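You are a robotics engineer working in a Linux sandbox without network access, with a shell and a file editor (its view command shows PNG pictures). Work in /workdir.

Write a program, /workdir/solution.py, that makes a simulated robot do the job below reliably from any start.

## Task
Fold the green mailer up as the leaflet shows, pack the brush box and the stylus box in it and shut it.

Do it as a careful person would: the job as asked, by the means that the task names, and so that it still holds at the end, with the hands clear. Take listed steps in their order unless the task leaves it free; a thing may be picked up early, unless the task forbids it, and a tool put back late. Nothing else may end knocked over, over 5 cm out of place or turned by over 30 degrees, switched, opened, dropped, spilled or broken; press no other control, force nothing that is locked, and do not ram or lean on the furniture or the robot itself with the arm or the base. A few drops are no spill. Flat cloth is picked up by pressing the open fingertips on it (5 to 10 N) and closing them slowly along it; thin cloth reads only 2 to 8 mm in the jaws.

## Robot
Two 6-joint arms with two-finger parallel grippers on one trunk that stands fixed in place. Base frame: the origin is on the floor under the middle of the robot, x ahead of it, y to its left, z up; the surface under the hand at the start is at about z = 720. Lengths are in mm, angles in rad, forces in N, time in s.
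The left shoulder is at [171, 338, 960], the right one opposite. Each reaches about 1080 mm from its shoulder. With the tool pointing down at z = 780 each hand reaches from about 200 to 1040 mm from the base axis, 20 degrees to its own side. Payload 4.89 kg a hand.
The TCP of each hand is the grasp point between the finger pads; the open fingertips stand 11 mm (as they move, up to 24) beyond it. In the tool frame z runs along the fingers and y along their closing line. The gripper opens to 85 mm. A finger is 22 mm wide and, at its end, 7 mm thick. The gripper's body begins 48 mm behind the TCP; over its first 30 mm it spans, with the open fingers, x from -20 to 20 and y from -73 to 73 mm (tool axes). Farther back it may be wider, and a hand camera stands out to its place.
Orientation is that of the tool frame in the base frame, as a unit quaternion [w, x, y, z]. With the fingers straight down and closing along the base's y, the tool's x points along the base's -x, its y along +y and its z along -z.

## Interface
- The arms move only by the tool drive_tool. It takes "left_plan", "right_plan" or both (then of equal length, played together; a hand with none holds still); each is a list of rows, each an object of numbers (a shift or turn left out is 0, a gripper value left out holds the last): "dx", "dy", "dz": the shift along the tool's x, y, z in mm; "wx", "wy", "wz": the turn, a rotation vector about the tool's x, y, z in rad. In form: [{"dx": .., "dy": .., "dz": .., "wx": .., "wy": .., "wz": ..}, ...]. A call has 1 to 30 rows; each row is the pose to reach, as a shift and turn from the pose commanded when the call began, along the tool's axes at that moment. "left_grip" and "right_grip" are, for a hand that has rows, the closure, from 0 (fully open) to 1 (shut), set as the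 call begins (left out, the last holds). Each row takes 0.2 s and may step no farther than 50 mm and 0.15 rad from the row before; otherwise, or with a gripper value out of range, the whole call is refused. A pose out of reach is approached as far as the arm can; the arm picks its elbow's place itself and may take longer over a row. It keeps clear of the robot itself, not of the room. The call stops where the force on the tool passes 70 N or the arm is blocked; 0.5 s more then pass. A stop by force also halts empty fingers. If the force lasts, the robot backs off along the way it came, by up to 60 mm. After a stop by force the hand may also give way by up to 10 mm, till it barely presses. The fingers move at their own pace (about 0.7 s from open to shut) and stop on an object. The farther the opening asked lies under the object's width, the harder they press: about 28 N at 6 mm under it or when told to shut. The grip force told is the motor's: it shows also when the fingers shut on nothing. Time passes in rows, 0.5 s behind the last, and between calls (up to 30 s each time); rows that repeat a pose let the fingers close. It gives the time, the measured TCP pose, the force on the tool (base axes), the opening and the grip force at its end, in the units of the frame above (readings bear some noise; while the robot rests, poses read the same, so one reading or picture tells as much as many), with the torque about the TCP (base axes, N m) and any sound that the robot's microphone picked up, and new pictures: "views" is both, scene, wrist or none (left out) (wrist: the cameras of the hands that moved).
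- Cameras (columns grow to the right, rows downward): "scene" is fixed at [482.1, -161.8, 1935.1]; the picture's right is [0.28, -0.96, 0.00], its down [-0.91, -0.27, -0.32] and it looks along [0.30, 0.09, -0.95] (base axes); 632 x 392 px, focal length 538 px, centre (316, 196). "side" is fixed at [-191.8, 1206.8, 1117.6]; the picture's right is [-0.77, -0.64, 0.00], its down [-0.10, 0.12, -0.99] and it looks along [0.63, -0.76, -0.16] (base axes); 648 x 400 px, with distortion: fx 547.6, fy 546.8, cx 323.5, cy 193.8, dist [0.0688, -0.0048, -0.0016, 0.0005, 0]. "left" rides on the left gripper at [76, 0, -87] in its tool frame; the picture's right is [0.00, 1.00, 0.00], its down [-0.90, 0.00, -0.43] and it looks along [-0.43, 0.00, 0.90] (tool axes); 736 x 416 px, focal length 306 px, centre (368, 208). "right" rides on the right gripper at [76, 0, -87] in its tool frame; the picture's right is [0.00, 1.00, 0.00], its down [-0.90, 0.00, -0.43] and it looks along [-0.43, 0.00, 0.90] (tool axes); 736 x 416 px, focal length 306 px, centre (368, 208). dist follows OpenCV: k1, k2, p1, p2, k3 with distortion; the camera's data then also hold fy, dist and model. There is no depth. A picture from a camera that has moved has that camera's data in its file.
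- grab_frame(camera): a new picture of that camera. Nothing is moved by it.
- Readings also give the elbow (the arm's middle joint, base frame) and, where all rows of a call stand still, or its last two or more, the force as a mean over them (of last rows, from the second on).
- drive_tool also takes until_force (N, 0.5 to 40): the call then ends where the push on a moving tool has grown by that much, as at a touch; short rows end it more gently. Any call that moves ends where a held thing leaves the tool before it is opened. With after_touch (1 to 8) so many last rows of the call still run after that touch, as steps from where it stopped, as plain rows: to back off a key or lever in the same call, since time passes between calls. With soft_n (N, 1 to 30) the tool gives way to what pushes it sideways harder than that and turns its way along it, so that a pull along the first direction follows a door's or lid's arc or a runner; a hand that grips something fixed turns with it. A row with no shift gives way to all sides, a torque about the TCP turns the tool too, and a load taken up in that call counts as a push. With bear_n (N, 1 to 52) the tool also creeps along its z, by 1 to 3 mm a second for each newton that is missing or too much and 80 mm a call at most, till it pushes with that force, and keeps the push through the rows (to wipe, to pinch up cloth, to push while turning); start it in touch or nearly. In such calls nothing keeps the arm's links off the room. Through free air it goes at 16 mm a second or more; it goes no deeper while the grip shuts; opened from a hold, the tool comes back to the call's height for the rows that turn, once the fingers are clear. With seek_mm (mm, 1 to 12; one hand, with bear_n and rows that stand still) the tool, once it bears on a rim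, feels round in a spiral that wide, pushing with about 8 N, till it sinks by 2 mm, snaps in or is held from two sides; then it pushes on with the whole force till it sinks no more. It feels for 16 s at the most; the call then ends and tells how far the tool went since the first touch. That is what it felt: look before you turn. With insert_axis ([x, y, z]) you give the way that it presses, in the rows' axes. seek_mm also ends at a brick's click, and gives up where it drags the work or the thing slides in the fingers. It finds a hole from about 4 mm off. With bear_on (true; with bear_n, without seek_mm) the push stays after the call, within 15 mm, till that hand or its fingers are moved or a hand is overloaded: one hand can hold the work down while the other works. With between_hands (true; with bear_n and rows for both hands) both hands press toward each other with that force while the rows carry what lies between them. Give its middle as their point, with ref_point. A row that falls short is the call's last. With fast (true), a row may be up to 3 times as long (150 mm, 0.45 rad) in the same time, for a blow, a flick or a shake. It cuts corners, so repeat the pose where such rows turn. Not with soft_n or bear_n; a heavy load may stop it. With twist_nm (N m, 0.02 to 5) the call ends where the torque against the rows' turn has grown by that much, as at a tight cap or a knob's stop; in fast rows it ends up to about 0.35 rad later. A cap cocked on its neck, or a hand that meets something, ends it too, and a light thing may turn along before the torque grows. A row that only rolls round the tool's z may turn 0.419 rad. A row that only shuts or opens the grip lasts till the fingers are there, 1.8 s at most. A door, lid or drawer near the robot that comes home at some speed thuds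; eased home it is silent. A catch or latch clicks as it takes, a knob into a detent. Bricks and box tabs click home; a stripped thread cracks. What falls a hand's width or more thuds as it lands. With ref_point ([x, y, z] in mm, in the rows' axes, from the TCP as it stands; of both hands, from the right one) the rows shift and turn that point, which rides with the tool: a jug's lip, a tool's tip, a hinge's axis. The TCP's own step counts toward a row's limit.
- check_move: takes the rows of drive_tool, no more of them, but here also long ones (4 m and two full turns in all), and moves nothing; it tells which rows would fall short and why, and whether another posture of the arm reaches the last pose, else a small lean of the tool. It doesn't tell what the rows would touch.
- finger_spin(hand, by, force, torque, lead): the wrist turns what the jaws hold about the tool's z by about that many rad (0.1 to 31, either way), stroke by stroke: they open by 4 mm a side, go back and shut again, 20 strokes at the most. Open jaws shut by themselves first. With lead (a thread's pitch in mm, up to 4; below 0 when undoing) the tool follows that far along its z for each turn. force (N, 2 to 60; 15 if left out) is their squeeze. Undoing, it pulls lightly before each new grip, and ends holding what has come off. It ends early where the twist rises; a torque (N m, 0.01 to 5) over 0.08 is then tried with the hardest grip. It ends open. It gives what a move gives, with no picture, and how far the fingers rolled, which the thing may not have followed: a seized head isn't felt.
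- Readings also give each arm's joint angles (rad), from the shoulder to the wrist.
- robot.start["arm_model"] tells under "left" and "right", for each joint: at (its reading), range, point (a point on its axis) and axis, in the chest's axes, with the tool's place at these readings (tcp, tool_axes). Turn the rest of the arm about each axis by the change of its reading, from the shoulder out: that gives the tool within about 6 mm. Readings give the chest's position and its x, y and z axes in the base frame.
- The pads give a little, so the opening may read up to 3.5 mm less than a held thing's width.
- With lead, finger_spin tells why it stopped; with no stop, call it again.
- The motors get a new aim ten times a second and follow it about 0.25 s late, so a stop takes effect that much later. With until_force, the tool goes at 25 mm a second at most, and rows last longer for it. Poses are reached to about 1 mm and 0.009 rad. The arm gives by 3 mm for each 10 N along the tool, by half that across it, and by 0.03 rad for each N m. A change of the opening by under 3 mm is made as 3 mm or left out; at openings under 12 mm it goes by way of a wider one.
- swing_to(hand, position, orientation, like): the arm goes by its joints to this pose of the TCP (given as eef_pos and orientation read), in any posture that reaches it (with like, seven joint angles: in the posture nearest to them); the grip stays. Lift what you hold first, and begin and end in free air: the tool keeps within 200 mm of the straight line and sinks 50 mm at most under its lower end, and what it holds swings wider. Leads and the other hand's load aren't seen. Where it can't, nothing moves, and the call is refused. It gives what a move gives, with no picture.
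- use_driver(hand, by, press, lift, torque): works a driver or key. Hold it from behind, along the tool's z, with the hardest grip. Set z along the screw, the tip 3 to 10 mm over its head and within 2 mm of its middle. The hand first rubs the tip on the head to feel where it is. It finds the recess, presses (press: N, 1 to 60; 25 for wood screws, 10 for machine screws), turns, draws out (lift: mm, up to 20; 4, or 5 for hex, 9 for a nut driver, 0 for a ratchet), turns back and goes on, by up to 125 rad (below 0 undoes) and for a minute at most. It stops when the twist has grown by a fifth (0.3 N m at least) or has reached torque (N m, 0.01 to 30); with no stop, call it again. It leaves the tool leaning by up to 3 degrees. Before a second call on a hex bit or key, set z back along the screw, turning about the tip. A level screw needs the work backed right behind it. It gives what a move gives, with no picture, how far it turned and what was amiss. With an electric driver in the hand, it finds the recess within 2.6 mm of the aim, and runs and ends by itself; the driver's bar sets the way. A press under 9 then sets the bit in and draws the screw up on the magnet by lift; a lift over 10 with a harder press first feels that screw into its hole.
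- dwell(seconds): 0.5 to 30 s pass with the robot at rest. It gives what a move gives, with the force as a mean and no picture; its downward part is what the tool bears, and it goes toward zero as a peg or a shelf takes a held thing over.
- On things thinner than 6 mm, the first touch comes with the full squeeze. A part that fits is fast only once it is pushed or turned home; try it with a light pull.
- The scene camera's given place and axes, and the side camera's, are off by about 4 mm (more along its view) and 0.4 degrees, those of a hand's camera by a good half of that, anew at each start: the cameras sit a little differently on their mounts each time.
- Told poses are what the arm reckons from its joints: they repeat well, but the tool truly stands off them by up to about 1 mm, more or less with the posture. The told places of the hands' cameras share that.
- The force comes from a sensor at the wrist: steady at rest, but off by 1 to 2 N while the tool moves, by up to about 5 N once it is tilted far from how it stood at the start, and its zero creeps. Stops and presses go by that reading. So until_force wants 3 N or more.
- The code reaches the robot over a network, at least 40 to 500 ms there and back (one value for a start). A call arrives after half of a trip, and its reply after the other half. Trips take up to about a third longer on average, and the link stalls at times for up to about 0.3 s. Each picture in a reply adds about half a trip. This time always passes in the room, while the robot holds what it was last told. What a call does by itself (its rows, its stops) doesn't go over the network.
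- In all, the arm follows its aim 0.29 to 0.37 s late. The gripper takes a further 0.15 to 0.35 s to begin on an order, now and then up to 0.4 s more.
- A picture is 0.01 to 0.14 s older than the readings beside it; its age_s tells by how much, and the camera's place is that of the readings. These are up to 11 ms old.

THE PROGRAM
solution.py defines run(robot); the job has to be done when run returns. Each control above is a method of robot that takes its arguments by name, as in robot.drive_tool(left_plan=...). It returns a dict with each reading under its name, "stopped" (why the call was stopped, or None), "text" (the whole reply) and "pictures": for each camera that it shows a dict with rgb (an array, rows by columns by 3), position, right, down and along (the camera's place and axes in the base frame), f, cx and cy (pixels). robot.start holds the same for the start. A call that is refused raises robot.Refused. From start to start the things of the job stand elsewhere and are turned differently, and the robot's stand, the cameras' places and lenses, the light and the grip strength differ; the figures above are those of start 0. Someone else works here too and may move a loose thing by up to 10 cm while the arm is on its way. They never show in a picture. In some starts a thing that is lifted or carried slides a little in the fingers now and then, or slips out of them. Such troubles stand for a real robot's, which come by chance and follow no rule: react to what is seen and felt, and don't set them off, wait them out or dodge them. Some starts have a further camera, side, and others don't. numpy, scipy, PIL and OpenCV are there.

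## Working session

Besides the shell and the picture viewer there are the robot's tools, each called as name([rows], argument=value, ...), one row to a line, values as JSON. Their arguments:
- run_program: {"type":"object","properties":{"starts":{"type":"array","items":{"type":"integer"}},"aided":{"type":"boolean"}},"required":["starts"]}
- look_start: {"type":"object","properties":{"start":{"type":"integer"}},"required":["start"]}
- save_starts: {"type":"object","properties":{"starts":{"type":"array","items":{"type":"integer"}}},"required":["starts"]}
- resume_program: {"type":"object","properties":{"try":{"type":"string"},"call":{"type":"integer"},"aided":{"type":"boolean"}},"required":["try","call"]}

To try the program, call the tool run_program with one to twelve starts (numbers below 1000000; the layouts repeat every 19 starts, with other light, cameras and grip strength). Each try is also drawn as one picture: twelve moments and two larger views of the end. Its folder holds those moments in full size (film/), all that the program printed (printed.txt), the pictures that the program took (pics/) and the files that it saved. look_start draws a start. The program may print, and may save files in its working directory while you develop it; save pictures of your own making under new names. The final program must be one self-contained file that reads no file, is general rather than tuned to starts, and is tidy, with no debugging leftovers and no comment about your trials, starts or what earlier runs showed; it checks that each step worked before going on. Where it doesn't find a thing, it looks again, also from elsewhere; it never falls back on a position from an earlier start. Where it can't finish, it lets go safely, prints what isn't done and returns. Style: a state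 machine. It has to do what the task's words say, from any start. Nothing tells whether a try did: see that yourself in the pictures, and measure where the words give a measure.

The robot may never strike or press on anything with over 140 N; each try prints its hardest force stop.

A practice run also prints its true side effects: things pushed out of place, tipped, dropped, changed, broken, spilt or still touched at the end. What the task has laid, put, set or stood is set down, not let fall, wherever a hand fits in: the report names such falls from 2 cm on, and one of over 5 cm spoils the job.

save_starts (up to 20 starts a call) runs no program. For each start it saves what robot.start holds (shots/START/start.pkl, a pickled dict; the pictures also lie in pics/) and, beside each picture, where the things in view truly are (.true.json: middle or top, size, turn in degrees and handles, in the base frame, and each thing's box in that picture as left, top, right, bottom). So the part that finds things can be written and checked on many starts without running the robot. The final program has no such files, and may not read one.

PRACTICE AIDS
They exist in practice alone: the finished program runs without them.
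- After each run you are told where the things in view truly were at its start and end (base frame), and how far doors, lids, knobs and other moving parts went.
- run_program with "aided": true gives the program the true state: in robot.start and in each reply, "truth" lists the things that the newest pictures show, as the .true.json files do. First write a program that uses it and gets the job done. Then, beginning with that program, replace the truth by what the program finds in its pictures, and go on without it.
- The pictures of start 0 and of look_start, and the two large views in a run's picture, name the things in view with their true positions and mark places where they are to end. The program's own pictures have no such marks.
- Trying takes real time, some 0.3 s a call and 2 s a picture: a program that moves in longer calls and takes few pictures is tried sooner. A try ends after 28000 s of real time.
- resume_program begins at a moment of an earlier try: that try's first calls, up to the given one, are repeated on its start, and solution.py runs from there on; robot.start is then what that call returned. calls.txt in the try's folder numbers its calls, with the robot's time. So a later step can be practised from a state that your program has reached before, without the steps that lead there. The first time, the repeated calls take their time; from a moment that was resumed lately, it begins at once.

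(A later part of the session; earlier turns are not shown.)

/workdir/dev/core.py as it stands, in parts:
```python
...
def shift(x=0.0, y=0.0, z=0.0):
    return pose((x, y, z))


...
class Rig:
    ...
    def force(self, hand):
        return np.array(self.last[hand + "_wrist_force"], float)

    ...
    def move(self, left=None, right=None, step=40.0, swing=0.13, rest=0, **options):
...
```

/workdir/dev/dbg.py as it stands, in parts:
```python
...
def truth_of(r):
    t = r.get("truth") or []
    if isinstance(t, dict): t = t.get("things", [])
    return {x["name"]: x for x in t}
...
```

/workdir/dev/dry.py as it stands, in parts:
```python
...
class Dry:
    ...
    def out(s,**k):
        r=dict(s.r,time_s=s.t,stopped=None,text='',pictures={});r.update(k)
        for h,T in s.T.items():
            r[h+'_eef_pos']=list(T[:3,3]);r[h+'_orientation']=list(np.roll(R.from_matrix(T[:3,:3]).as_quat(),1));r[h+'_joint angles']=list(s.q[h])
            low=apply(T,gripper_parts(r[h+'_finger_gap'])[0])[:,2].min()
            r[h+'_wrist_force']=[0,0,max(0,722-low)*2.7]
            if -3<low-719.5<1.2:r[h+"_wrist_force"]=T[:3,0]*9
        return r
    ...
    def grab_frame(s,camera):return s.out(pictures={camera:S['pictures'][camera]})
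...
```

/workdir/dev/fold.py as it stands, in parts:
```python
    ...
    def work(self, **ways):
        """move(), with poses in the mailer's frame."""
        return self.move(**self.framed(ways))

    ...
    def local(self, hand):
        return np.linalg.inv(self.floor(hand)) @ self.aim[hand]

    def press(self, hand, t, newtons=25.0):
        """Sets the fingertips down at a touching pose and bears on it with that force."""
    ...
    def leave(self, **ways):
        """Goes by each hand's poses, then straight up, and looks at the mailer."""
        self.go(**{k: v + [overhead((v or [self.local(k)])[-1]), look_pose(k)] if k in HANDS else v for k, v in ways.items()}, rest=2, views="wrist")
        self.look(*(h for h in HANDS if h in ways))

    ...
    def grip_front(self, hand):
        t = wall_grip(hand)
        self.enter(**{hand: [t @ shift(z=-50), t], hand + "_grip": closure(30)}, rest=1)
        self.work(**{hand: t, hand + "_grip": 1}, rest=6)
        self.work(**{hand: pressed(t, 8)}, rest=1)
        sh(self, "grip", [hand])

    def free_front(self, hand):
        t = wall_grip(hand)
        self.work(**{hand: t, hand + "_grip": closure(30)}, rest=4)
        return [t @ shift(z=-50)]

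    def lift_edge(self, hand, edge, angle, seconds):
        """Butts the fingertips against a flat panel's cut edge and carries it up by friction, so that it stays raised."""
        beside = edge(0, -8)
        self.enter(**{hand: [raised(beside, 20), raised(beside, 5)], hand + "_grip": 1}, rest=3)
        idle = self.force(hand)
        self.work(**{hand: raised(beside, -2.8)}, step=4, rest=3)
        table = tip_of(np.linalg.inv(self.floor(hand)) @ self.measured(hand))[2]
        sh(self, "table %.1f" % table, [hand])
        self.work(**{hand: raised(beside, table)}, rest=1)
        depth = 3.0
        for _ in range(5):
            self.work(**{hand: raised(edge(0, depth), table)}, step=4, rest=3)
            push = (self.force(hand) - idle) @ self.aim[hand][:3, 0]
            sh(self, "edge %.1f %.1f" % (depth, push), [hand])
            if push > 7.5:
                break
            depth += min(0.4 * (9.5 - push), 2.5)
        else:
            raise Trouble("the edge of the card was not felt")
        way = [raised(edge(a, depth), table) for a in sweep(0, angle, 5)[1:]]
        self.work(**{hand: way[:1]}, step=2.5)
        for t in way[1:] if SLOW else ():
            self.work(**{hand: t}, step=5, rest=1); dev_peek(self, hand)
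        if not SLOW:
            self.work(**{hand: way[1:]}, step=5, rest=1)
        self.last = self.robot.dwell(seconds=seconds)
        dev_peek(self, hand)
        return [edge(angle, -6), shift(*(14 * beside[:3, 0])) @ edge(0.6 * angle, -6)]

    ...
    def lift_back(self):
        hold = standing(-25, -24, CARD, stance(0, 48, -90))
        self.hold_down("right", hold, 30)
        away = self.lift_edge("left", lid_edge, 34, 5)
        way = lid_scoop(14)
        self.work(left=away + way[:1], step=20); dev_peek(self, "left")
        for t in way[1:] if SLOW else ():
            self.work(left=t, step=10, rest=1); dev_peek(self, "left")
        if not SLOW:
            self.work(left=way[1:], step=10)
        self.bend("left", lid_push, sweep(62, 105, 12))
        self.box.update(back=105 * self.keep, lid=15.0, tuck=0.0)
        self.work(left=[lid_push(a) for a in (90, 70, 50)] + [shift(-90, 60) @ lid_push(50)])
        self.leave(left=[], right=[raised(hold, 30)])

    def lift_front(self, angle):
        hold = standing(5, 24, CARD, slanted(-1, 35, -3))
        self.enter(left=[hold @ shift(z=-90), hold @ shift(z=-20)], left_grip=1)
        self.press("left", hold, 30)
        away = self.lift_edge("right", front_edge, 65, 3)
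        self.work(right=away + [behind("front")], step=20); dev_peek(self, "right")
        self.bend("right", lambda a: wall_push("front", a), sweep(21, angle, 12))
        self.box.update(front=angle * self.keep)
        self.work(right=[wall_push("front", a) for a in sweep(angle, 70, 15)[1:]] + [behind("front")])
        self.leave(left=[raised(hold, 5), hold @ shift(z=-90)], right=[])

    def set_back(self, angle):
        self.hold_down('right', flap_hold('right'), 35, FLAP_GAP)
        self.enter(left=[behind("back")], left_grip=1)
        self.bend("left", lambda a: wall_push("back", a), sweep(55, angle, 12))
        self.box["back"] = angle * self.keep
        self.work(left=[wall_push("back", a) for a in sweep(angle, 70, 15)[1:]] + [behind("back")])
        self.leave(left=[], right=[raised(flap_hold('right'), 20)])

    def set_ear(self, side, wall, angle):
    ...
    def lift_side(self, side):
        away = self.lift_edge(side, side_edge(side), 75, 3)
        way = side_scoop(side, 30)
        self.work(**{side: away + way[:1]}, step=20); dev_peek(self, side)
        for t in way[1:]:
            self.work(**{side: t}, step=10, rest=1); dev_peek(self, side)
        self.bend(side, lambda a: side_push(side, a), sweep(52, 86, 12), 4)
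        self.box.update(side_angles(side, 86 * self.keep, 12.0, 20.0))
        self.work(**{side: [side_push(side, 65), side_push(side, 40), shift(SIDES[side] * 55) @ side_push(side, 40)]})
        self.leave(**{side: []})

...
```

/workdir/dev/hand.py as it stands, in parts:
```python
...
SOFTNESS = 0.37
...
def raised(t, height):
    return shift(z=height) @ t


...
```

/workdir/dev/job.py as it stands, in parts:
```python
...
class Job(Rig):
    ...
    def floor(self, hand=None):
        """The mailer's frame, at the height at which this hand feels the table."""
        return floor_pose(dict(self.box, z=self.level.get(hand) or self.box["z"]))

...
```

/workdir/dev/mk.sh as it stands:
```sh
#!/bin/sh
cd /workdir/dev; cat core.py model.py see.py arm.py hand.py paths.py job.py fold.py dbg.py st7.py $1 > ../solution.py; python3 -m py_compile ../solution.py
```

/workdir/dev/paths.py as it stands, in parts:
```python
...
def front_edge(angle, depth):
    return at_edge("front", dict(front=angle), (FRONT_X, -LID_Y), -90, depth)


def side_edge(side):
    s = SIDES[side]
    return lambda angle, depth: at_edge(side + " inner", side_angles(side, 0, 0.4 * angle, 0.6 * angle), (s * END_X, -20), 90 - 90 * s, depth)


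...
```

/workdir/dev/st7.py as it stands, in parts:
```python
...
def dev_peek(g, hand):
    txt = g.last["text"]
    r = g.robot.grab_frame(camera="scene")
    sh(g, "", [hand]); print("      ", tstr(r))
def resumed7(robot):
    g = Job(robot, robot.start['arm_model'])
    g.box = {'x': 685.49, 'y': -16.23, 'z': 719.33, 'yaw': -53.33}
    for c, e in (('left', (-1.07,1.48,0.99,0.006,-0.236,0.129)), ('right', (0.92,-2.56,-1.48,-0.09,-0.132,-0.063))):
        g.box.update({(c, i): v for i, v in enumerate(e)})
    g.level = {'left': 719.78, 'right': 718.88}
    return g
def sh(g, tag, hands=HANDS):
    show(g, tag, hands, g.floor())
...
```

resume_program(try="009_start7", call=16, aided=true)

```text
start 7: the program ran to its end; ended at 211 s after 82 calls; force stops 0; side effects: none; picture: runs/019_start7/film.png
truly, at the start (base frame, mm): green mailer middle [826.0, -2.0, 721.0], turned 91.0 degrees; brush box middle [947.0, -244.0, 729.0], turned 63.0 degrees; green mailer inside top [822.0, -2.0, 723.0], turned 91.0 degrees; stylus box middle [931.0, 276.0, 729.0], turned -68.0 degrees; green mailer left lid wing middle [667.0, -102.0, 721.0], turned to 0.0 degrees (shut 90.0, open 0.0); green mailer left inner wall middle [828.0, -183.0, 721.0], turned to -0.0 degrees (shut 90.0, open 0.0); green mailer left back ear middle [748.0, -110.0, 721.0], turned to 0.0 degrees (shut 90.0, open 0.0); green mailer left wall top middle [827.0, -152.0, 721.0], turned to -0.0 degrees (shut 90.0, open 0.0); green mailer left outer wall middle [827.0, -119.0, 721.0], turned to -0.0 degrees (shut 90.0, open 0.0); green mailer right lid wing middle [665.0, 94.0, 721.0], turned to 0.0 degrees (shut 90.0, open 0.0); green mailer right inner wall middle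 [823.0, 180.0, 721.0], turned to -0.0 degrees (shut 90.0, open 0.0); green mailer lid middle [666.0, -4.0, 721.0], turned to -0.0 degrees (shut 90.0, open 0.0); green mailer right back ear middle [745.0, 105.0, 721.0], turned to 0.0 degrees (shut 90.0, open 0.0); green mailer tuck flap middle [591.0, -5.0, 721.0], turned to -0.0 degrees (shut 90.0, open 0.0); green mailer right wall top middle [824.0, 148.0, 721.0], turned to -0.0 degrees (shut 90.0, open 0.0); green mailer back wall middle [745.0, -3.0, 721.0], turned to -0.0 degrees (shut 90.0, open 0.0)
truly, at the end (base frame, mm): green mailer middle [685.0, -17.0, 722.0], turned -52.0 degrees; brush box middle [947.0, -244.0, 729.0], turned 63.0 degrees; green mailer inside top [688.0, -14.0, 723.0], turned -52.0 degrees; stylus box middle [931.0, 276.0, 729.0], turned -68.0 degrees; green mailer right wall top middle [778.0, -134.0, 722.0], turned to -0.4 degrees (shut 90.0, open 0.0); green mailer right inner wall middle [797.0, -159.0, 721.0], turned to 0.4 degrees (shut 90.0, open 0.0); green mailer right outer wall middle [758.0, -109.0, 722.0], turned to 0.0 degrees (shut 90.0, open 0.0); green mailer right back ear middle [795.0, -66.0, 749.0], turned to -5.9 degrees (shut 90.0, open 0.0); green mailer right front ear middle [689.0, -150.0, 722.0], turned to 0.0 degrees (shut 90.0, open 0.0); green mailer right lid wing middle [784.0, -64.0, 829.0], turned to 0.0 degrees (shut 90.0, open 0.0); green mailer back wall middle [727.0, 16.0, 751.0], turned to 85.7 degrees (shut 90.0, open 0.0); green mailer tuck flap middle [714.0, 6.0, 903.0], turned to -0.0 degrees (shut 90.0, open 0.0); green mailer front wall middle [622.0, -66.0, 722.0], turned to 0.0 degrees (shut 90.0, open 0.0); green mailer lid middle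 [723.0, 13.0, 829.0], turned to 12.8 degrees (shut 90.0, open 0.0); green mailer left lid wing middle [662.0, 90.0, 829.0], turned to 1.4 degrees (shut 90.0, open 0.0); green mailer left back ear middle [662.0, 102.0, 749.0], turned to -5.9 degrees (shut 90.0, open 0.0)
truly, parts that move: green mailer left lid wing turns from 90 (shut) to 0 (open) degrees: 0 at the start, -0.9 to 8.2 on the way, 1.4 at the end; green mailer left inner wall turns from 90 (shut) to 0 (open) degrees: -0 at the start, -0 to -0 on the way, 0 at the end; green mailer left back ear turns from 90 (shut) to 0 (open) degrees: 0 at the start, -17.7 to 0.1 on the way, -5.9 at the end; green mailer left wall top turns from 90 (shut) to 0 (open) degrees: -0 at the start, -0 to -0 on the way, 0 at the end; green mailer left outer wall turns from 90 (shut) to 0 (open) degrees: -0 at the start, -0 to -0 on the way, 0 at the end; green mailer right lid wing turns from 90 (shut) to 0 (open) degrees: 0 at the start, 0 to 0 on the way, 0 at the end; green mailer right inner wall turns from 90 (shut) to 0 (open) degrees: -0 at the start, -0 to 0.4 on the way, 0.4 at the end; green mailer lid turns from 90 (shut) to 0 (open) degrees: -0 at the start, -0 to 28.1 on the way, 12.8 at the end
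  43.5] f[-3.5 13.3  2.3] g0.0
       M[685, -16, 721] yaw-53 t0 B=8 lid=14 lw=3
[82] : L p[-96.5 195.2  49.2] f[-4.3 11.7  2.7] g0.0
       M[685, -16, 721] yaw-53 t0 B=4 lid=25 lw=5
[88] : L p[-96.5 194.8  49.1] f[-4.2 10.2  2.3] g0.0
       M[685, -16, 721] yaw-53 t0 B=3 lid=27 lw=5
[91] : L p[-98.9 214.9   5.5] f[-1.4  0.8  1.7] g0.0
       M[685, -16, 721] yaw-53 t0 lid=8 lw=1
[92] : L p[-94.1 199.1   5.7] f[-1.6  2.3  0.9] g0.0
       M[685, -16, 721] yaw-53 t0 lid=12 lw=1
[94] : L p[-91.6 197.   14.9] f[-1.4  2.   0.2] g0.0
       M[685, -16, 721] yaw-53 t0 B=3 lid=14 lw=1
[95] : L p[-87.1 191.3  23.8] f[-2.3  2.3 -0.3] g0.0
       M[685, -16, 721] yaw-53 t0 B=6 lid=17 lw=1
[97] : L p[-80.9 184.6  31.7] f[-2.8  2.7  0.2] g0.0
       M[685, -16, 721] yaw-53 t0 B=8 lid=19 lw=1
[98] : L p[-74.6 179.   36.8] f[-4.1  3.3  0.3] g0.0
       M[685, -16, 721] yaw-53 t0 B=10 lid=21 lw=1
[99] : L p[-68.5 173.2  35.5] f[-3.2  3.5  0.3] g0.0
       M[685, -16, 721] yaw-53 t0 B=11 lid=22 lw=1
[101] : L p[-68.3 159.4  44.5] f[-3.5  7.8  2.2] g0.0
       M[685, -16, 721] yaw-53 t0 B=14 lid=28 lw=8
[102] : L p[-67.7 136.3  43.2] f[-3.   5.8  0.9] g0.0
       M[685, -16, 721] yaw-53 t0 B=23 lid=27 lw=3
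[104] : L p[-68.4 117.9  41.6] f[-2.9  7.   0.6] g0.0
       M[685, -16, 721] yaw-53 t0 B=35 lid=20 lw=1
[105] : L p[-67.7 102.4  44.1] f[-3.3  7.2  0.9] g0.0
       M[685, -16, 721] yaw-53 t0 B=48 lid=15 lw=1
[116] : L p[-67.3  42.1  55.8] f[-3.3  4.6  1.4] g0.0
       M[685, -16, 721] yaw-53 t0 B=108 lid=14 lw=1
[124] look 0.68 lid=13.0(+1.6) tuck=-0.0(-1.1) x=684.9(+0.2) y=-16.0(+0.0) yaw=-52.8(-0.3)
[140] table 0.3: R p[  50.6 -129.    -0.1] f[-0.1 -1.1  6.8] g0.0
[143] edge 3.0 6.1: R p[  50.8 -120.1   -0. ] f[ 1.  -6.3  1.1] g0.0
[145] edge 4.4 8.5: R p[  50.9 -119.7   -0. ] f[ 1.7 -8.8  1.5] g0.0
[153] : R p[ 50.4 -86.2  49.3] f[ 0.5 -0.1 -0.1] g0.0
       M[687, -16, 721] yaw-52 t0 B=59 lid=13 lw=1
[156] : R p[  50.9 -134.7    8.9] f[ 0.7  0.1 -1.2] g0.0
       M[687, -16, 721] yaw-52 t0 B=59 lid=13 lw=1
[169] : R p[ 50.7 -19.7  18.4] f[ 0.5  0.1 -0.7] g0.0
       M[687, -16, 721] yaw-52 t0 B=59 lid=13 lw=1
[180] look 0.59 lid=13.0(+1.5) tuck=-0.0(-0.9) x=685.7(+0.7) y=-15.4(-0.2) yaw=-52.5(-0.2)
[206] : L p[-19.9  23.1  26.2] f[-1.6  4.9  8.3] g0.0
       M[685, -17, 721] yaw-52 t0 B=144 lbe=-18 rbe=-18 lid=13 lw=1
[211] look 0.76 F=0.0(+89.7) B=85.7(+0.3) lid=12.8(+1.6) tuck=-0.0(-0.6) lbe=-5.9(+5.9) rbe=-5.9(+5.9) x=684.8(+0.9) y=-16.9(-0.5) yaw=-51.7(-0.5)
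```

```bash
cd /workdir; head -20 runs/019_start7/printed.txt | cut -c1-200; sed -n 50,64p runs/019_start7/calls.txt; ls runs/019_start7/film runs/019_start7/pics | head -70 | tr '\n' ' '
```

```text
[54] look 0.56 x=685.3(-0.1) y=-15.3(-0.7) yaw=-52.9(-0.6)
[67] table 0.0: L p[-99.5 215.4   0.5] f[-3.3 -2.8  8.6] g0.0
[70] edge 3.0 7.4: L p[-96.6 208.1   0.7] f[-1.1  6.8  0.4] g0.0
[72] edge 3.9 11.3: L p[-96.6 208.    0.7] f[-2.2 10.5  0. ] g0.0
[74] : L p[-96.6 207.2  14.3] f[-2.7  9.2 -0.1] g0.0
       M[686, -15, 721] yaw-53 t0 B=4 lid=3 lw=-1
[76] : L p[-96.6 205.9  22.1] f[-2.4  9.7  0.4] g0.0
       M[686, -16, 721] yaw-53 t0 B=5 lid=6 lw=-1
[77] : L p[-96.6 204.6  28.7] f[-3.5 11.1  0.7] g0.0
       M[685, -16, 721] yaw-53 t0 B=7 lid=8 lw=-1
[79] : L p[-96.9 202.4  35.7] f[-3.7 11.7  1.7] g0.0
       M[685, -16, 721] yaw-53 t0 B=8 lid=10 lw=2
[80] : L p[-96.7 199.8  43.5] f[-3.5 13.3  2.3] g0.0
       M[685, -16, 721] yaw-53 t0 B=8 lid=14 lw=3
[82] : L p[-96.5 195.2  49.2] f[-4.3 11.7  2.7] g0.0
       M[685, -16, 721] yaw-53 t0 B=4 lid=25 lw=5
[88] : L p[-96.5 194.8  49.1] f[-4.2 10.2  2.3] g0.0
       M[685, -16, 721] yaw-53 t0 B=3 lid=27 lw=5
[91] : L p[-98.9 214.9   5.5] f[-1.4  0.8  1.7] g0.0
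       M[685, -16, 721] yaw-53 t0 lid=8 lw=1
50 96.7 s grab_frame
51 97.8 s drive_tool
52 98.0 s grab_frame
53 99.1 s drive_tool
54 99.3 s grab_frame
55 100.6 s drive_tool
56 100.7 s grab_frame
57 102.3 s drive_tool
58 102.4 s grab_frame
59 103.7 s drive_tool
60 103.9 s grab_frame
61 105.2 s drive_tool
62 105.3 s grab_frame
63 107.3 s drive_tool
64 115.9 s dwell
runs/019_start7/film: 00_47s.png 01_67s.png 02_77s.png 03_82s.png 04_92s.png 05_97s.png 06_102s.png 07_116s.png 08_140s.png 09_157s.png 10_193s.png 11_211s.png  runs/019_start7/pics: 024_left.json 024_left.png 024_right.json 024_right.png 025_left.json 025_left.png 025_right.json 025_right.png 040_scene.json 040_scene.png 042_scene.json 042_scene.png 044_scene.json 044_scene.png 046_scene.json 046_scene.png 048_scene.json 048_scene.png 050_scene.json 050_scene.png 053_scene.json 053_scene.png 055_scene.json 055_scene.png 057_scene.json 057_scene.png 059_scene.json 059_scene.png 061_scene.json 061_scene.png 063_scene.json 063_scene.png 065_scene.json 065_scene.png 067_scene.json 067_scene.png 069_scene.json 069_scene.png 071_scene.json 071_scene.png 073_scene.json 073_scene.png 075_scene.json 075_scene.png 079_scene.json 079_scene.png 081_left.json 081_left.png 081_right.json 081_right.png 098_scene.json 098_scene.png 100_scene.json 100_scene.png 104_scene.json 
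```

```bash
cd /workdir; sed -n 66,90p runs/019_start7/calls.txt | tr '\n' ';'; cd dev; cat > e7.py <<'E'
def run(robot):
    g = resumed7(robot); g.box.update(x=685.1, y=-16.0, yaw=-53.1)
    sh(g, 'start')
    g.aim['right'] = g.floor('right') @ raised(front_edge(0, 4.4), 0.3)
    for a in (1.5, 3, 5, 7, 9, 11, 13, 15, 18, 21, 25, 30, 36):
        g.work(right=raised(front_edge(a, 4.4), 0.3), step=2.5, rest=2); sh(g, a, ['left']); dev_peek(g, 'right')
E
./mk.sh e7.py
```

```text
66 118.0 s drive_tool;67 124.1 s drive_tool;68 129.1 s drive_tool;69 130.4 s drive_tool;70 132.5 s drive_tool;71 133.8 s drive_tool;72 138.4 s drive_tool;73 140.1 s drive_tool;74 141.2 s drive_tool;75 143.1 s drive_tool;76 144.6 s drive_tool;77 145.8 s drive_tool;78 149.3 s drive_tool;79 152.9 s dwell;80 153.0 s grab_frame;81 156.4 s drive_tool;82 156.6 s grab_frame;83 160.3 s drive_tool;84 168.9 s dwell;85 169.0 s grab_frame;86 171.8 s drive_tool;87 179.4 s drive_tool;88 180.5 s drive_tool;89 183.2 s drive_tool;90 184.6 s drive_tool;
```

resume_program(try="019_start7", call=76, aided=true)

```text
start 7: the program ran to its end; ended at 165 s after 26 calls; force stops 0; side effects: post box is still touched; picture: runs/020_start7/film.png
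truly, at the start (base frame, mm): green mailer middle [826.0, -2.0, 721.0], turned 91.0 degrees; brush box middle [947.0, -244.0, 729.0], turned 63.0 degrees; green mailer inside top [822.0, -2.0, 723.0], turned 91.0 degrees; stylus box middle [931.0, 276.0, 729.0], turned -68.0 degrees; green mailer left lid wing middle [667.0, -102.0, 721.0], turned to 0.0 degrees (shut 90.0, open 0.0); green mailer left inner wall middle [828.0, -183.0, 721.0], turned to -0.0 degrees (shut 90.0, open 0.0); green mailer left back ear middle [748.0, -110.0, 721.0], turned to 0.0 degrees (shut 90.0, open 0.0); green mailer left wall top middle [827.0, -152.0, 721.0], turned to -0.0 degrees (shut 90.0, open 0.0); green mailer left outer wall middle [827.0, -119.0, 721.0], turned to -0.0 degrees (shut 90.0, open 0.0); green mailer right lid wing middle [665.0, 94.0, 721.0], turned to 0.0 degrees (shut 90.0, open 0.0); green mailer right inner wall middle [823.0, 180.0, 721.0], turned to -0.0 degrees (shut 90.0, open 0.0); green mailer lid middle [666.0, -4.0, 721.0], turned to -0.0 degrees (shut 90.0, open 0.0); green mailer right back ear middle [745.0, 105.0, 721.0], turned to 0.0 degrees (shut 90.0, open 0.0); green mailer tuck flap middle [591.0, -5.0, 721.0], turned to -0.0 degrees (shut 90.0, open 0.0); green mailer right wall top middle [824.0, 148.0, 721.0], turned to -0.0 degrees (shut 90.0, open 0.0); green mailer back wall middle [745.0, -3.0, 721.0], turned to -0.0 degrees (shut 90.0, open 0.0)
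truly, at the end (base frame, mm): green mailer middle [687.0, -16.0, 721.0], turned -53.0 degrees; brush box middle [947.0, -244.0, 729.0], turned 63.0 degrees; green mailer inside top [690.0, -13.0, 723.0], turned -53.0 degrees; stylus box middle [931.0, 276.0, 729.0], turned -68.0 degrees; green mailer back wall middle [739.0, 25.0, 747.0], turned to 59.1 degrees (shut 90.0, open 0.0); green mailer front wall middle [623.0, -64.0, 722.0], turned to 0.2 degrees (shut 90.0, open 0.0); green mailer right front ear middle [689.0, -149.0, 722.0], turned to 0.0 degrees (shut 90.0, open 0.0); green mailer lid middle [763.0, 43.0, 819.0], turned to 13.0 degrees (shut 90.0, open 0.0); green mailer left back ear middle [673.0, 110.0, 745.0], turned to 0.1 degrees (shut 90.0, open 0.0); green mailer left outer wall middle [615.0, 78.0, 722.0], turned to 0.0 degrees (shut 90.0, open 0.0); green mailer right back ear middle [804.0, -61.0, 745.0], turned to 0.2 degrees (shut 90.0, open 0.0); green mailer right outer wall middle [758.0, -109.0, 722.0], turned to 0.0 degrees (shut 90.0, open 0.0); green mailer left lid wing middle [703.0, 121.0, 819.0], turned to 1.4 degrees (shut 90.0, open 0.0); green mailer left front ear middle [559.0, 22.0, 722.0], turned to 0.0 degrees (shut 90.0, open 0.0); green mailer left wall top middle [595.0, 103.0, 722.0], turned to 0.0 degrees (shut 90.0, open 0.0); green mailer right lid wing middle [823.0, -35.0, 819.0], turned to 0.0 degrees (shut 90.0, open 0.0)
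truly, parts that move: green mailer left lid wing turns from 90 (shut) to 0 (open) degrees: 0 at the start, -0.9 to 8.2 on the way, 1.4 at the end; green mailer left inner wall turns from 90 (shut) to 0 (open) degrees: -0 at the start, -0 to -0 on the way, 0 at the end; green mailer left back ear turns from 90 (shut) to 0 (open) degrees: 0 at the start, 0 to 0.1 on the way, 0.1 at the end; green mailer left wall top turns from 90 (shut) to 0 (open) degrees: -0 at the start, -0 to -0 on the way, 0 at the end; green mailer left outer wall turns from 90 (shut) to 0 (open) degrees: -0 at the start, -0 to -0 on the way, 0 at the end; green mailer right lid wing turns from 90 (shut) to 0 (open) degrees: 0 at the start, 0 to 0 on the way, 0 at the end; green mailer right inner wall turns from 90 (shut) to 0 (open) degrees: -0 at the start, -0 to -0 on the way, 0 at the end; green mailer lid turns from 90 (shut) to 0 (open) degrees: -0 at the start, -0 to 28.1 on the way, 13 at the end
[145] start: L p[ 3.8 24.1  5.2] f[-6.5 -1.8 28. ] g0.0 R p[  51.  -119.7    0.2] f[ 1.7 -8.8  1.5] g0.0
[146] 1.5: L p[ 3.9 24.4  5.2] f[-6.  -1.3 27.7] g0.0
[146] : R p[  51.3 -119.3    0.4] f[ 1.9 -8.6 -0.2] g0.0
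       M[686, -16, 721] yaw-53 t0 B=59 lid=13 lw=1
[147] 3: L p[ 3.8 24.5  5.2] f[-6.4 -1.  27.8] g0.0
[147] : R p[  51.6 -119.2    1.5] f[ 2.7 -7.5 -0.8] g0.0
       M[686, -16, 721] yaw-53 t0 F=1 B=59 lid=13 lw=1
[149] 5: L p[ 3.8 24.5  5.2] f[-6.1 -1.  27.9] g0.0
[149] : R p[  51.4 -119.2    3.7] f[ 2.9 -7.7 -1.2] g0.0
       M[686, -16, 721] yaw-53 t0 F=4 B=59 lid=13 lw=1
[150] 7: L p[ 3.9 24.6  5.2] f[-6.3 -1.2 27.9] g0.0
[150] : R p[  51.6 -119.     4.9] f[ 3.1 -7.6 -1.5] g0.0
       M[686, -16, 721] yaw-53 t0 F=5 B=59 lid=13 lw=1
[152] 9: L p[ 4.  24.7  5.2] f[-6.1 -0.7 27.9] g0.0
[152] : R p[  51.6 -118.4    7. ] f[ 2.  -7.9 -2. ] g0.0
       M[686, -16, 721] yaw-53 t0 F=7 B=59 lid=13 lw=1
[153] 11: L p[ 4.  24.7  5.2] f[-5.8 -0.8 28. ] g0.0
[153] : R p[  50.1 -115.6   10.5] f[ 0.3 -0.5 -0.1] g0.0
       M[687, -16, 721] yaw-53 t0 B=59 lid=13 lw=1
[155] 13: L p[ 4.3 24.8  5.1] f[-5.6 -0.5 27.9] g0.0
[155] : R p[  50.9 -115.4   11.9] f[-0.1 -0.2 -0.5] g0.0
       M[687, -16, 721] yaw-53 t0 B=59 lid=13 lw=1
[156] 15: L p[ 4.3 24.8  5.1] f[-5.7 -0.7 27.8] g0.0
[156] : R p[  50.2 -114.9   13.9] f[-0.2 -0.4 -0.4] g0.0
       M[687, -16, 721] yaw-53 t0 B=59 lid=13 lw=1
[158] 18: L p[ 4.3 24.8  5.1] f[-5.5 -0.7 27.9] g0.0
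[158] : R p[  50.4 -113.9   16.4] f[ 0.2  0.1 -0.4] g0.0
       M[687, -16, 721] yaw-53 t0 B=59 lid=13 lw=1
[160] 21: L p[ 4.3 24.8  5.1] f[-5.7 -0.4 27.9] g0.0
[160] : R p[  50.6 -113.    19.1] f[ 0.1  0.  -0.1] g0.0
       M[687, -16, 721] yaw-53 t0 B=59 lid=13 lw=1
[161] 25: L p[ 4.3 24.8  5.1] f[-5.5 -0.5 27.9] g0.0
[161] : R p[  50.4 -111.8   22.9] f[ 0.4 -0.  -0.8] g0.0
       M[687, -16, 721] yaw-53 t0 B=59 lid=13 lw=1
[163] 30: L p[ 4.3 24.8  5.1] f[-5.4 -0.7 28. ] g0.0
[163] : R p[  50.6 -109.7   26.8] f[ 0.4 -0.3 -1. ] g0.0
       M[687, -16, 721] yaw-53 t0 B=59 lid=13 lw=1
[165] 36: L p[ 4.3 24.8  5.1] f[-5.4 -0.5 27.9] g0.0
[165] : R p[  50.5 -106.6   32.4] f[ 0.4 -0.1 -0.6] g0.0
       M[687, -16, 721] yaw-53 t0 B=59 lid=13 lw=1
```

```bash
cd /workdir/dev; python3 - <<'E'
s=open('fold.py').read()
s=s.replace('def lift_edge(self, hand, edge, angle, seconds):','def lift_edge(self, hand, edge, angle, seconds, newtons=10.0):')
s=s.replace('depth = 3.0\n','depth = 0.35 * newtons\n').replace('if push > 7.5:','if push > 0.85 * newtons:').replace('depth += min(0.4 * (9.5 - push), 2.5)','depth += min(0.45 * (newtons - push), 3.0)')
s=s.replace('front_edge, 65, 3)','front_edge, 60, 3, 16)').replace('self.press("left", hold, 30)','self.press("left", hold, 40)')
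open('fold.py','w').write(s)
E
cat > e6.py <<'E'
def run(robot):
    g = resumed7(robot); g.box.update(x=685.1, y=-16.0, yaw=-53.1, back=59, lid=13, tuck=0)
    g.lift_front(156)
    g.set_back(150)
    g.grip_front('left')
    g.set_ear('right', 'back', 158)
    g.set_ear('right', 'front', 158)
    g.leave(left=g.free_front('left'))
E
sed -i 's/T\[:3,0\]\*9/T[:3,0]*16/' dry.py; ./mk.sh e6.py; python3 dry.py
```

```text
dry ok 34 calls 142 scall 13 line 812 rows 30: {('left', 'table'): (-8, 'pad', 0)}
call 21 line 812 rows 24: {('right', 'table'): (-4, 'pad', 0), ('right', 'right outer'): (3, 'pad', 0), ('right', 'right top'): (0, 'pad', 0), ('right', 'right inner'): (0, 'back+pad', 0)}
```

resume_program(try="019_start7", call=67, aided=true)

```text
start 7: the program ran to its end; ended at 274 s after 48 calls; force stops 0; side effects: none; picture: runs/021_start7/film.png
truly, at the start (base frame, mm): green mailer middle [826.0, -2.0, 721.0], turned 91.0 degrees; brush box middle [947.0, -244.0, 729.0], turned 63.0 degrees; green mailer inside top [822.0, -2.0, 723.0], turned 91.0 degrees; stylus box middle [931.0, 276.0, 729.0], turned -68.0 degrees; green mailer left lid wing middle [667.0, -102.0, 721.0], turned to 0.0 degrees (shut 90.0, open 0.0); green mailer left inner wall middle [828.0, -183.0, 721.0], turned to -0.0 degrees (shut 90.0, open 0.0); green mailer left back ear middle [748.0, -110.0, 721.0], turned to 0.0 degrees (shut 90.0, open 0.0); green mailer left wall top middle [827.0, -152.0, 721.0], turned to -0.0 degrees (shut 90.0, open 0.0); green mailer left outer wall middle [827.0, -119.0, 721.0], turned to -0.0 degrees (shut 90.0, open 0.0); green mailer right lid wing middle [665.0, 94.0, 721.0], turned to 0.0 degrees (shut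 90.0, open 0.0); green mailer right inner wall middle [823.0, 180.0, 721.0], turned to -0.0 degrees (shut 90.0, open 0.0); green mailer lid middle [666.0, -4.0, 721.0], turned to -0.0 degrees (shut 90.0, open 0.0); green mailer right back ear middle [745.0, 105.0, 721.0], turned to 0.0 degrees (shut 90.0, open 0.0); green mailer tuck flap middle [591.0, -5.0, 721.0], turned to -0.0 degrees (shut 90.0, open 0.0); green mailer right wall top middle [824.0, 148.0, 721.0], turned to -0.0 degrees (shut 90.0, open 0.0); green mailer back wall middle [745.0, -3.0, 721.0], turned to -0.0 degrees (shut 90.0, open 0.0)
truly, at the end (base frame, mm): green mailer middle [615.0, 32.0, 721.0], turned -65.0 degrees; brush box middle [947.0, -244.0, 729.0], turned 63.0 degrees; green mailer inside top [619.0, 34.0, 723.0], turned -65.0 degrees; stylus box middle [931.0, 276.0, 729.0], turned -68.0 degrees; green mailer tuck flap middle [660.0, 53.0, 904.0], turned to -0.0 degrees (shut 90.0, open 0.0); green mailer lid middle [666.0, 56.0, 829.0], turned to 12.7 degrees (shut 90.0, open 0.0); green mailer left lid wing middle [624.0, 144.0, 829.0], turned to 1.4 degrees (shut 90.0, open 0.0); green mailer right lid wing middle [708.0, -33.0, 829.0], turned to -0.4 degrees (shut 90.0, open 0.0); green mailer back wall middle [666.0, 56.0, 750.0], turned to 81.9 degrees (shut 90.0, open 0.0); green mailer right back ear middle [712.0, -41.0, 749.0], turned to -3.1 degrees (shut 90.0, open 0.0); green mailer left back ear middle [622.0, 154.0, 748.0], turned to -5.8 degrees (shut 90.0, open 0.0); green mailer right inner wall middle [693.0, -132.0, 722.0], turned to 0.4 degrees (shut 90.0, open 0.0); green mailer right wall top middle [679.0, -104.0, 722.0], turned to -0.4 degrees (shut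 90.0, open 0.0); green mailer right outer wall middle [665.0, -74.0, 722.0], turned to 0.0 degrees (shut 90.0, open 0.0); green mailer left outer wall middle [565.0, 138.0, 721.0], turned to -0.0 degrees (shut 90.0, open 0.0); green mailer front wall middle [543.0, -2.0, 722.0], turned to 0.1 degrees (shut 90.0, open 0.0)
truly, parts that move: green mailer left lid wing turns from 90 (shut) to 0 (open) degrees: 0 at the start, -0.9 to 8.2 on the way, 1.4 at the end; green mailer left inner wall turns from 90 (shut) to 0 (open) degrees: -0 at the start, -0 to -0 on the way, 0 at the end; green mailer left back ear turns from 90 (shut) to 0 (open) degrees: 0 at the start, -17.5 to 0.1 on the way, -5.8 at the end; green mailer left wall top turns from 90 (shut) to 0 (open) degrees: -0 at the start, -0 to -0 on the way, 0 at the end; green mailer left outer wall turns from 90 (shut) to 0 (open) degrees: -0 at the start, -0 to 0.1 on the way, -0 at the end; green mailer right lid wing turns from 90 (shut) to 0 (open) degrees: 0 at the start, -0.4 to 0 on the way, -0.4 at the end; green mailer right inner wall turns from 90 (shut) to 0 (open) degrees: -0 at the start, -0 to 0.4 on the way, 0.4 at the end; green mailer lid turns from 90 (shut) to 0 (open) degrees: -0 at the start, -0 to 28.1 on the way, 12.7 at the end
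[141] table 0.2: R p[  50.9 -128.1   -0.2] f[0.8 0.1 6.1] g0.0
[144] edge 5.6 12.0: R p[  51.4 -119.     0.2] f[  2.6 -11.7   2.8] g0.0
[146] edge 7.4 16.4: R p[  51.7 -118.5   -0. ] f[  2.  -16.1   6. ] g0.0
[154] : R p[ 50.8 -89.   44.4] f[ 0.4 -0.6 -0.4] g0.0
       M[688, -15, 721] yaw-52 t0 B=59 lid=13 lw=1
[156] : R p[  50.4 -134.8   10.1] f[ 0.6  0.4 -1. ] g0.0
       M[688, -15, 721] yaw-52 t0 B=59 lid=13 lw=1
[169] : R p[ 50.7 -19.1  18.6] f[ 0.6  0.2 -0.7] g0.0
       M[688, -15, 721] yaw-52 t0 B=59 lid=13 lw=1
[180] look 0.58 lid=12.9(+1.6) tuck=-0.0(-1.0) x=686.9(-0.1) y=-15.5(-0.0) yaw=-51.8(-0.4)
[207] : L p[-20.1  22.7  27. ] f[-1.9  4.   8.3] g0.0
       M[686, -17, 721] yaw-51 t0 B=144 lbe=-18 rbe=-18 lid=13 lw=1
[212] look 0.77 F=0.1(+89.6) B=85.6(+0.6) lid=12.8(+1.6) tuck=-0.0(-0.5) lbe=-5.8(+5.8) rbe=-5.8(+5.8) x=686.0(+0.9) y=-16.8(-0.7) yaw=-51.2(-0.5)
[221] grip: L p[-34.4 -52.4  30.2] f[-1.2  0.3  0.2] g0.0
[239] : R p[57. 30. 18.] f[ 1.1 -0.7 -2.1] g0.0
       M[616, 32, 721] yaw-65 t0 B=82 rbe=-3 lid=13 lw=1
[246] look 0.07 F=0.1(+0.5) B=81.9(+3.7) lid=12.7(+0.1) tuck=-0.0(+0.0) rbe=-3.1(+93.9) x=615.4(+72.2) y=32.0(-48.4) yaw=-64.7(+11.2)
[263] : R p[ 54.4 -77.4  15.5] f[ 0.6 -0.7 -0.8] g0.0
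       M[615, 32, 721] yaw-65 t0 B=82 rbe=-3 lid=13 lw=1
[270] look 0.08 F=0.1(-1.1) B=81.9(+0.0) lid=12.7(+0.0) tuck=-0.0(+0.0) rfe=0.0(+91.5) rbe=-3.1(+0.0) x=615.4(+73.0) y=32.0(-47.7) yaw=-64.7(+8.9)
[274] look 0.06 F=0.1(-0.5) B=81.9(+0.8) lid=12.7(-1.6) tuck=-0.0(+0.0) lbe=-5.8(+5.8) rbe=-3.1(+0.7) x=615.4(+76.2) y=32.0(-51.4) yaw=-64.7(+7.7)
```

```bash
cd /workdir; cut -c1-200 runs/007_start7/printed.txt | head -60; awk '/^def run/,0' runs/007_start7/solution.py | head -60; sed -n 66,82p runs/021_start7/calls.txt | tr '\n' ';'
```

```text
[99] e: L p[27.5 24.   7.8] f[ 1.7  4.3 25.5] g0.0 R p[  28.5 -127.7   -0.3] f[-0.9 -0.3  2.2] g0.0
[102] edge: L p[27.5 24.   7.8] f[ 1.7  4.1 25.8] g0.0 R p[  27.6 -120.4   -0.5] f[ 0.2 -7.6  0.3] g0.0
[103] lift 0.3 4: L p[27.5 24.   7.8] f[ 1.6  4.8 26. ] g0.0 R p[  27.7 -120.4    2.9] f[  0.3 -10.7  -1.3] g0.0
      M[743, -3, 721] yaw87 t0 F=4 B=0 lfe=0 rfe=0 lbe=0 rbe=0 lo=0 ro=0 rt=0 ri=0 lid=-0 rw=0
[104] lift 1 9: L p[27.5 24.   7.8] f[ 1.6  4.9 25.9] g0.0 R p[  27.8 -119.7    8.2] f[ 0.4 -9.7 -1.8] g0.0
      M[743, -3, 721] yaw87 t0 F=10 B=0 lfe=0 rfe=0 lbe=0 rbe=0 lo=0 ro=0 rt=0 ri=0 lid=-0 rw=0
[106] lift 2.2 15: L p[27.5 24.2  7.8] f[ 2.   5.5 26.1] g0.0 R p[  27.4 -118.3   13.4] f[-0.1 -9.8 -2.7] g0.0
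      M[743, -3, 722] yaw87 t0 F=15 B=0 lfe=0 rfe=0 lbe=0 rbe=0 lo=0 ro=0 rt=0 ri=0 lid=-0 rw=0
[108] lift 4.5 22: L p[27.5 24.3  7.8] f[ 2.   5.6 26.2] g0.0 R p[  27.5 -115.9   21.2] f[ 0.4 -8.8 -1.4] g0.0
      M[743, -3, 721] yaw87 t0 F=23 B=0 lfe=0 rfe=0 lbe=0 rbe=0 lo=0 ro=0 rt=0 ri=0 lid=-0 rw=0
def run(robot):
    g = Rig(robot)
    M = shift(743,-3,719.2) @ turn(UP,87)
    hold = lambda z: M @ tip([28,25,z], lean(25,40), (1,1,0))
    lift = lambda y,z,t=0: M @ tip([28,y,z], lean(t,-90), (0,-1,0))
    H=g.aim['left']
    g.move(left=H, right=[lift(-128,15),lift(-128,-1.0)],rest=2); show(g,'e',M=M)
    y=-117.5
    g.move(left=H, right=lift(y,-0.5),step=2,rest=1); show(g,'edge',M=M)
    for d,z in ((0.3,4),(1,9),(2.2,15),(4.5,22)):
        g.move(left=H,right=lift(y+d,z),step=2,views='wrist' if z in(4,9,15,22) else None); show(g,f'lift {d} {z}',M=M)
66 118.0 s drive_tool;67 124.1 s drive_tool;68 129.0 s drive_tool;69 130.3 s drive_tool;70 132.4 s drive_tool;71 133.8 s drive_tool;72 139.2 s drive_tool;73 140.9 s drive_tool;74 142.0 s drive_tool;75 144.1 s drive_tool;76 145.6 s drive_tool;77 146.8 s drive_tool;78 150.1 s drive_tool;79 153.7 s dwell;80 153.8 s grab_frame;81 156.2 s drive_tool;82 156.2 s grab_frame;
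```

```bash
cd /workdir/dev; cat > e7.py <<'E'
def run(robot):
    g = resumed7(robot); g.box.update(x=685.1, y=-16.0, yaw=-53.1)
    sh(g, 'start')
    F = g.floor('right'); L0 = g.aim['left']; idle = g.force('right')
    g.move(right=F @ raised(front_edge(0, -8), 0.2), rest=1)
    g.move(right=F @ raised(front_edge(0, 8), 0.2), left=shift(*(F[:3, :3] @ (0, -3.5, 0))) @ L0, step=4, rest=3); sh(g, 'push')
    for a in (3, 6, 9, 12, 15, 18, 22, 27, 35, 45, 60):
        g.move(right=F @ raised(front_edge(a, 8), 0.2), step=2.5, rest=2); sh(g, a); r = robot.grab_frame(camera="scene"); T = truth_of(r)
        print('     F', T['green mailer front wall']['now'], T['green mailer front wall']['pivot'])
E
./mk.sh e7.py
```

```text
(no output)
```

resume_program(try="021_start7", call=72, aided=true)

```text
start 7: the program ran to its end; ended at 162 s after 24 calls; force stops 0; side effects: post box is still touched; post box front is still touched; picture: runs/022_start7/film.png
truly, at the start (base frame, mm): green mailer middle [826.0, -2.0, 721.0], turned 91.0 degrees; brush box middle [947.0, -244.0, 729.0], turned 63.0 degrees; green mailer inside top [822.0, -2.0, 723.0], turned 91.0 degrees; stylus box middle [931.0, 276.0, 729.0], turned -68.0 degrees; green mailer left lid wing middle [667.0, -102.0, 721.0], turned to 0.0 degrees (shut 90.0, open 0.0); green mailer left inner wall middle [828.0, -183.0, 721.0], turned to -0.0 degrees (shut 90.0, open 0.0); green mailer left back ear middle [748.0, -110.0, 721.0], turned to 0.0 degrees (shut 90.0, open 0.0); green mailer left wall top middle [827.0, -152.0, 721.0], turned to -0.0 degrees (shut 90.0, open 0.0); green mailer left outer wall middle [827.0, -119.0, 721.0], turned to -0.0 degrees (shut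 90.0, open 0.0); green mailer right lid wing middle [665.0, 94.0, 721.0], turned to 0.0 degrees (shut 90.0, open 0.0); green mailer right inner wall middle [823.0, 180.0, 721.0], turned to -0.0 degrees (shut 90.0, open 0.0); green mailer lid middle [666.0, -4.0, 721.0], turned to -0.0 degrees (shut 90.0, open 0.0); green mailer right back ear middle [745.0, 105.0, 721.0], turned to 0.0 degrees (shut 90.0, open 0.0); green mailer tuck flap middle [591.0, -5.0, 721.0], turned to -0.0 degrees (shut 90.0, open 0.0); green mailer right wall top middle [824.0, 148.0, 721.0], turned to -0.0 degrees (shut 90.0, open 0.0); green mailer back wall middle [745.0, -3.0, 721.0], turned to -0.0 degrees (shut 90.0, open 0.0)
truly, at the end (base frame, mm): green mailer middle [688.0, -15.0, 721.0], turned -52.0 degrees; brush box middle [947.0, -244.0, 729.0], turned 63.0 degrees; green mailer inside top [691.0, -13.0, 723.0], turned -52.0 degrees; stylus box middle [931.0, 276.0, 729.0], turned -68.0 degrees; green mailer back wall middle [740.0, 26.0, 746.0], turned to 58.8 degrees (shut 90.0, open 0.0); green mailer front wall middle [635.0, -57.0, 745.0], turned to 56.6 degrees (shut 90.0, open 0.0); green mailer right front ear middle [702.0, -141.0, 745.0], turned to 0.0 degrees (shut 90.0, open 0.0); green mailer left back ear middle [673.0, 110.0, 745.0], turned to 0.1 degrees (shut 90.0, open 0.0); green mailer lid middle [764.0, 45.0, 819.0], turned to 13.0 degrees (shut 90.0, open 0.0); green mailer left outer wall middle [615.0, 77.0, 722.0], turned to 0.1 degrees (shut 90.0, open 0.0); green mailer right back ear middle [806.0, -59.0, 745.0], turned to 0.2 degrees (shut 90.0, open 0.0); green mailer left front ear middle [569.0, 28.0, 745.0], turned to 0.0 degrees (shut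 90.0, open 0.0); green mailer right outer wall middle [761.0, -107.0, 722.0], turned to 0.0 degrees (shut 90.0, open 0.0); green mailer left lid wing middle [703.0, 122.0, 819.0], turned to 1.4 degrees (shut 90.0, open 0.0); green mailer left wall top middle [595.0, 103.0, 722.0], turned to 0.0 degrees (shut 90.0, open 0.0); green mailer right lid wing middle [825.0, -32.0, 819.0], turned to 0.0 degrees (shut 90.0, open 0.0)
truly, parts that move: green mailer left lid wing turns from 90 (shut) to 0 (open) degrees: 0 at the start, 0 to 1.4 on the way, 1.4 at the end; green mailer left inner wall turns from 90 (shut) to 0 (open) degrees: -0 at the start, -0 to -0 on the way, -0 at the end; green mailer left back ear turns from 90 (shut) to 0 (open) degrees: 0 at the start, 0 to 0.1 on the way, 0.1 at the end; green mailer left wall top turns from 90 (shut) to 0 (open) degrees: -0 at the start, -0 to -0 on the way, 0 at the end; green mailer left outer wall turns from 90 (shut) to 0 (open) degrees: -0 at the start, -0 to 0.1 on the way, 0.1 at the end; green mailer right lid wing turns from 90 (shut) to 0 (open) degrees: 0 at the start, 0 to 0 on the way, 0 at the end; green mailer right inner wall turns from 90 (shut) to 0 (open) degrees: -0 at the start, -0 to -0 on the way, -0 at the end; green mailer lid turns from 90 (shut) to 0 (open) degrees: -0 at the start, -0 to 13 on the way, 13 at the end
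[139] start: L p[ 3.6 23.6  5.2] f[-7.2 -2.6 34.3] g0.0 R p[  50.5 -128.9    5.2] f[-0.   0.3 -0.1] g0.0
[142] push: L p[ 3.7 24.3  5.3] f[-6.5  7.5 32.1] g0.0 R p[  51.1 -118.8    0.1] f[  2.6 -20.    7. ] g0.0
[144] 3: L p[ 3.8 24.4  5.3] f[-6.8  7.3 32.2] g0.0 R p[  51.4 -118.5    0.2] f[  3.8 -16.9  -0.6] g0.0
     F 0.1 [646.0, -47.0, 721.0]
[146] 6: L p[ 3.7 24.6  5.2] f[-6.7  7.5 32.4] g0.0 R p[  51.5 -118.2    2.2] f[  3.6 -16.7  -0.7] g0.0
     F 2.1 [646.0, -47.0, 721.0]
[147] 9: L p[ 3.8 24.7  5.2] f[-6.8  7.8 32.3] g0.0 R p[  51.7 -118.     5. ] f[  4.2 -16.9  -1.1] g0.0
     F 4.8 [646.0, -47.0, 721.0]
[149] 12: L p[ 3.7 24.8  5.2] f[-6.5  8.  32.4] g0.0 R p[  51.8 -117.5    7.7] f[  3.7 -17.4  -0.7] g0.0
     F 7.4 [646.0, -47.0, 721.0]
[151] 15: L p[ 3.8 24.9  5.2] f[-6.4  8.4 32.3] g0.0 R p[  51.7 -116.7   10.2] f[  3.7 -17.3  -1. ] g0.0
     F 10.2 [647.0, -47.0, 721.0]
[152] 18: L p[ 3.9 25.   5.2] f[-6.3  8.4 32.3] g0.0 R p[  52.1 -116.1   12.9] f[  3.5 -16.2  -1. ] g0.0
     F 12.9 [647.0, -47.0, 721.0]
[154] 22: L p[ 3.8 25.   5.2] f[-6.2  8.7 32.3] g0.0 R p[  52.1 -115.    16.9] f[  3.6 -16.9   0. ] g0.0
     F 17.0 [647.0, -47.0, 721.0]
[156] 27: L p[ 3.8 25.1  5.2] f[-6.2  9.1 32. ] g0.0 R p[  52.  -113.6   20.8] f[  4.8 -18.    1.7] g0.0
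     F 21.0 [647.0, -47.0, 721.0]
[158] 35: L p[ 3.9 25.1  5.2] f[-6.   9.3 32.1] g0.0 R p[  52.1 -109.8   28.5] f[  4.7 -19.3   5.6] g0.0
     F 29.5 [647.0, -47.0, 721.0]
[160] 45: L p[ 3.9 25.4  5.2] f[-5.5  9.8 31.7] g0.0 R p[  52.  -103.8   37.2] f[  3.5 -18.5  10. ] g0.0
     F 40.0 [647.0, -47.0, 721.0]
[162] 60: L p[ 3.9 25.4  5.2] f[-5.3  9.6 31.5] g0.0 R p[ 52.1 -91.6  48.5] f[  2.8 -15.   15. ] g0.0
     F 56.6 [647.0, -47.0, 721.0]
```

```bash
cd /workdir/dev; python3 - <<'E'
s=open('fold.py').read()
a=s.index('        depth = 0.35 * newtons'); b=s.index('            push = (self')
s=s[:a]+'''        depth, hold = SOFTNESS * newtons, self.local(OTHER[hand])
        for _ in range(5):
            brace = shift(*(0.45 * depth * beside[:3, 0])) @ hold
            self.work(**{hand: raised(edge(0, depth), table), OTHER[hand]: brace}, step=4, rest=3)
'''+s[b:]
s=s.replace('front_edge, 60, 3, 16)','front_edge, 62, 3, 21)').replace('self.press("left", hold, 40)','self.press("left", hold, 42)')
s=s.replace('lid_edge, 34, 5)','lid_edge, 36, 5, 12)').replace('side_edge(side), 75, 3)','side_edge(side), 75, 3, 13)')
open('fold.py','w').write(s)
s=open('core.py').read()
s=s.replace('UP = np','OTHER = {"left": "right", "right": "left"}\nUP = np',1)
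open('core.py','w').write(s)
E
sed -i 's/T\[:3,0\]\*16/T[:3,0]*22/' dry.py; ./mk.sh e6.py; python3 dry.py
```

```text
dry ok 34 calls 142 scall 13 line 813 rows 30: {('left', 'table'): (-9, 'pad', 0)}
call 21 line 813 rows 24: {('right', 'table'): (-4, 'pad', 0), ('right', 'right outer'): (3, 'pad', 0), ('right', 'right top'): (0, 'pad', 0), ('right', 'right inner'): (0, 'back+pad', 0)}
```

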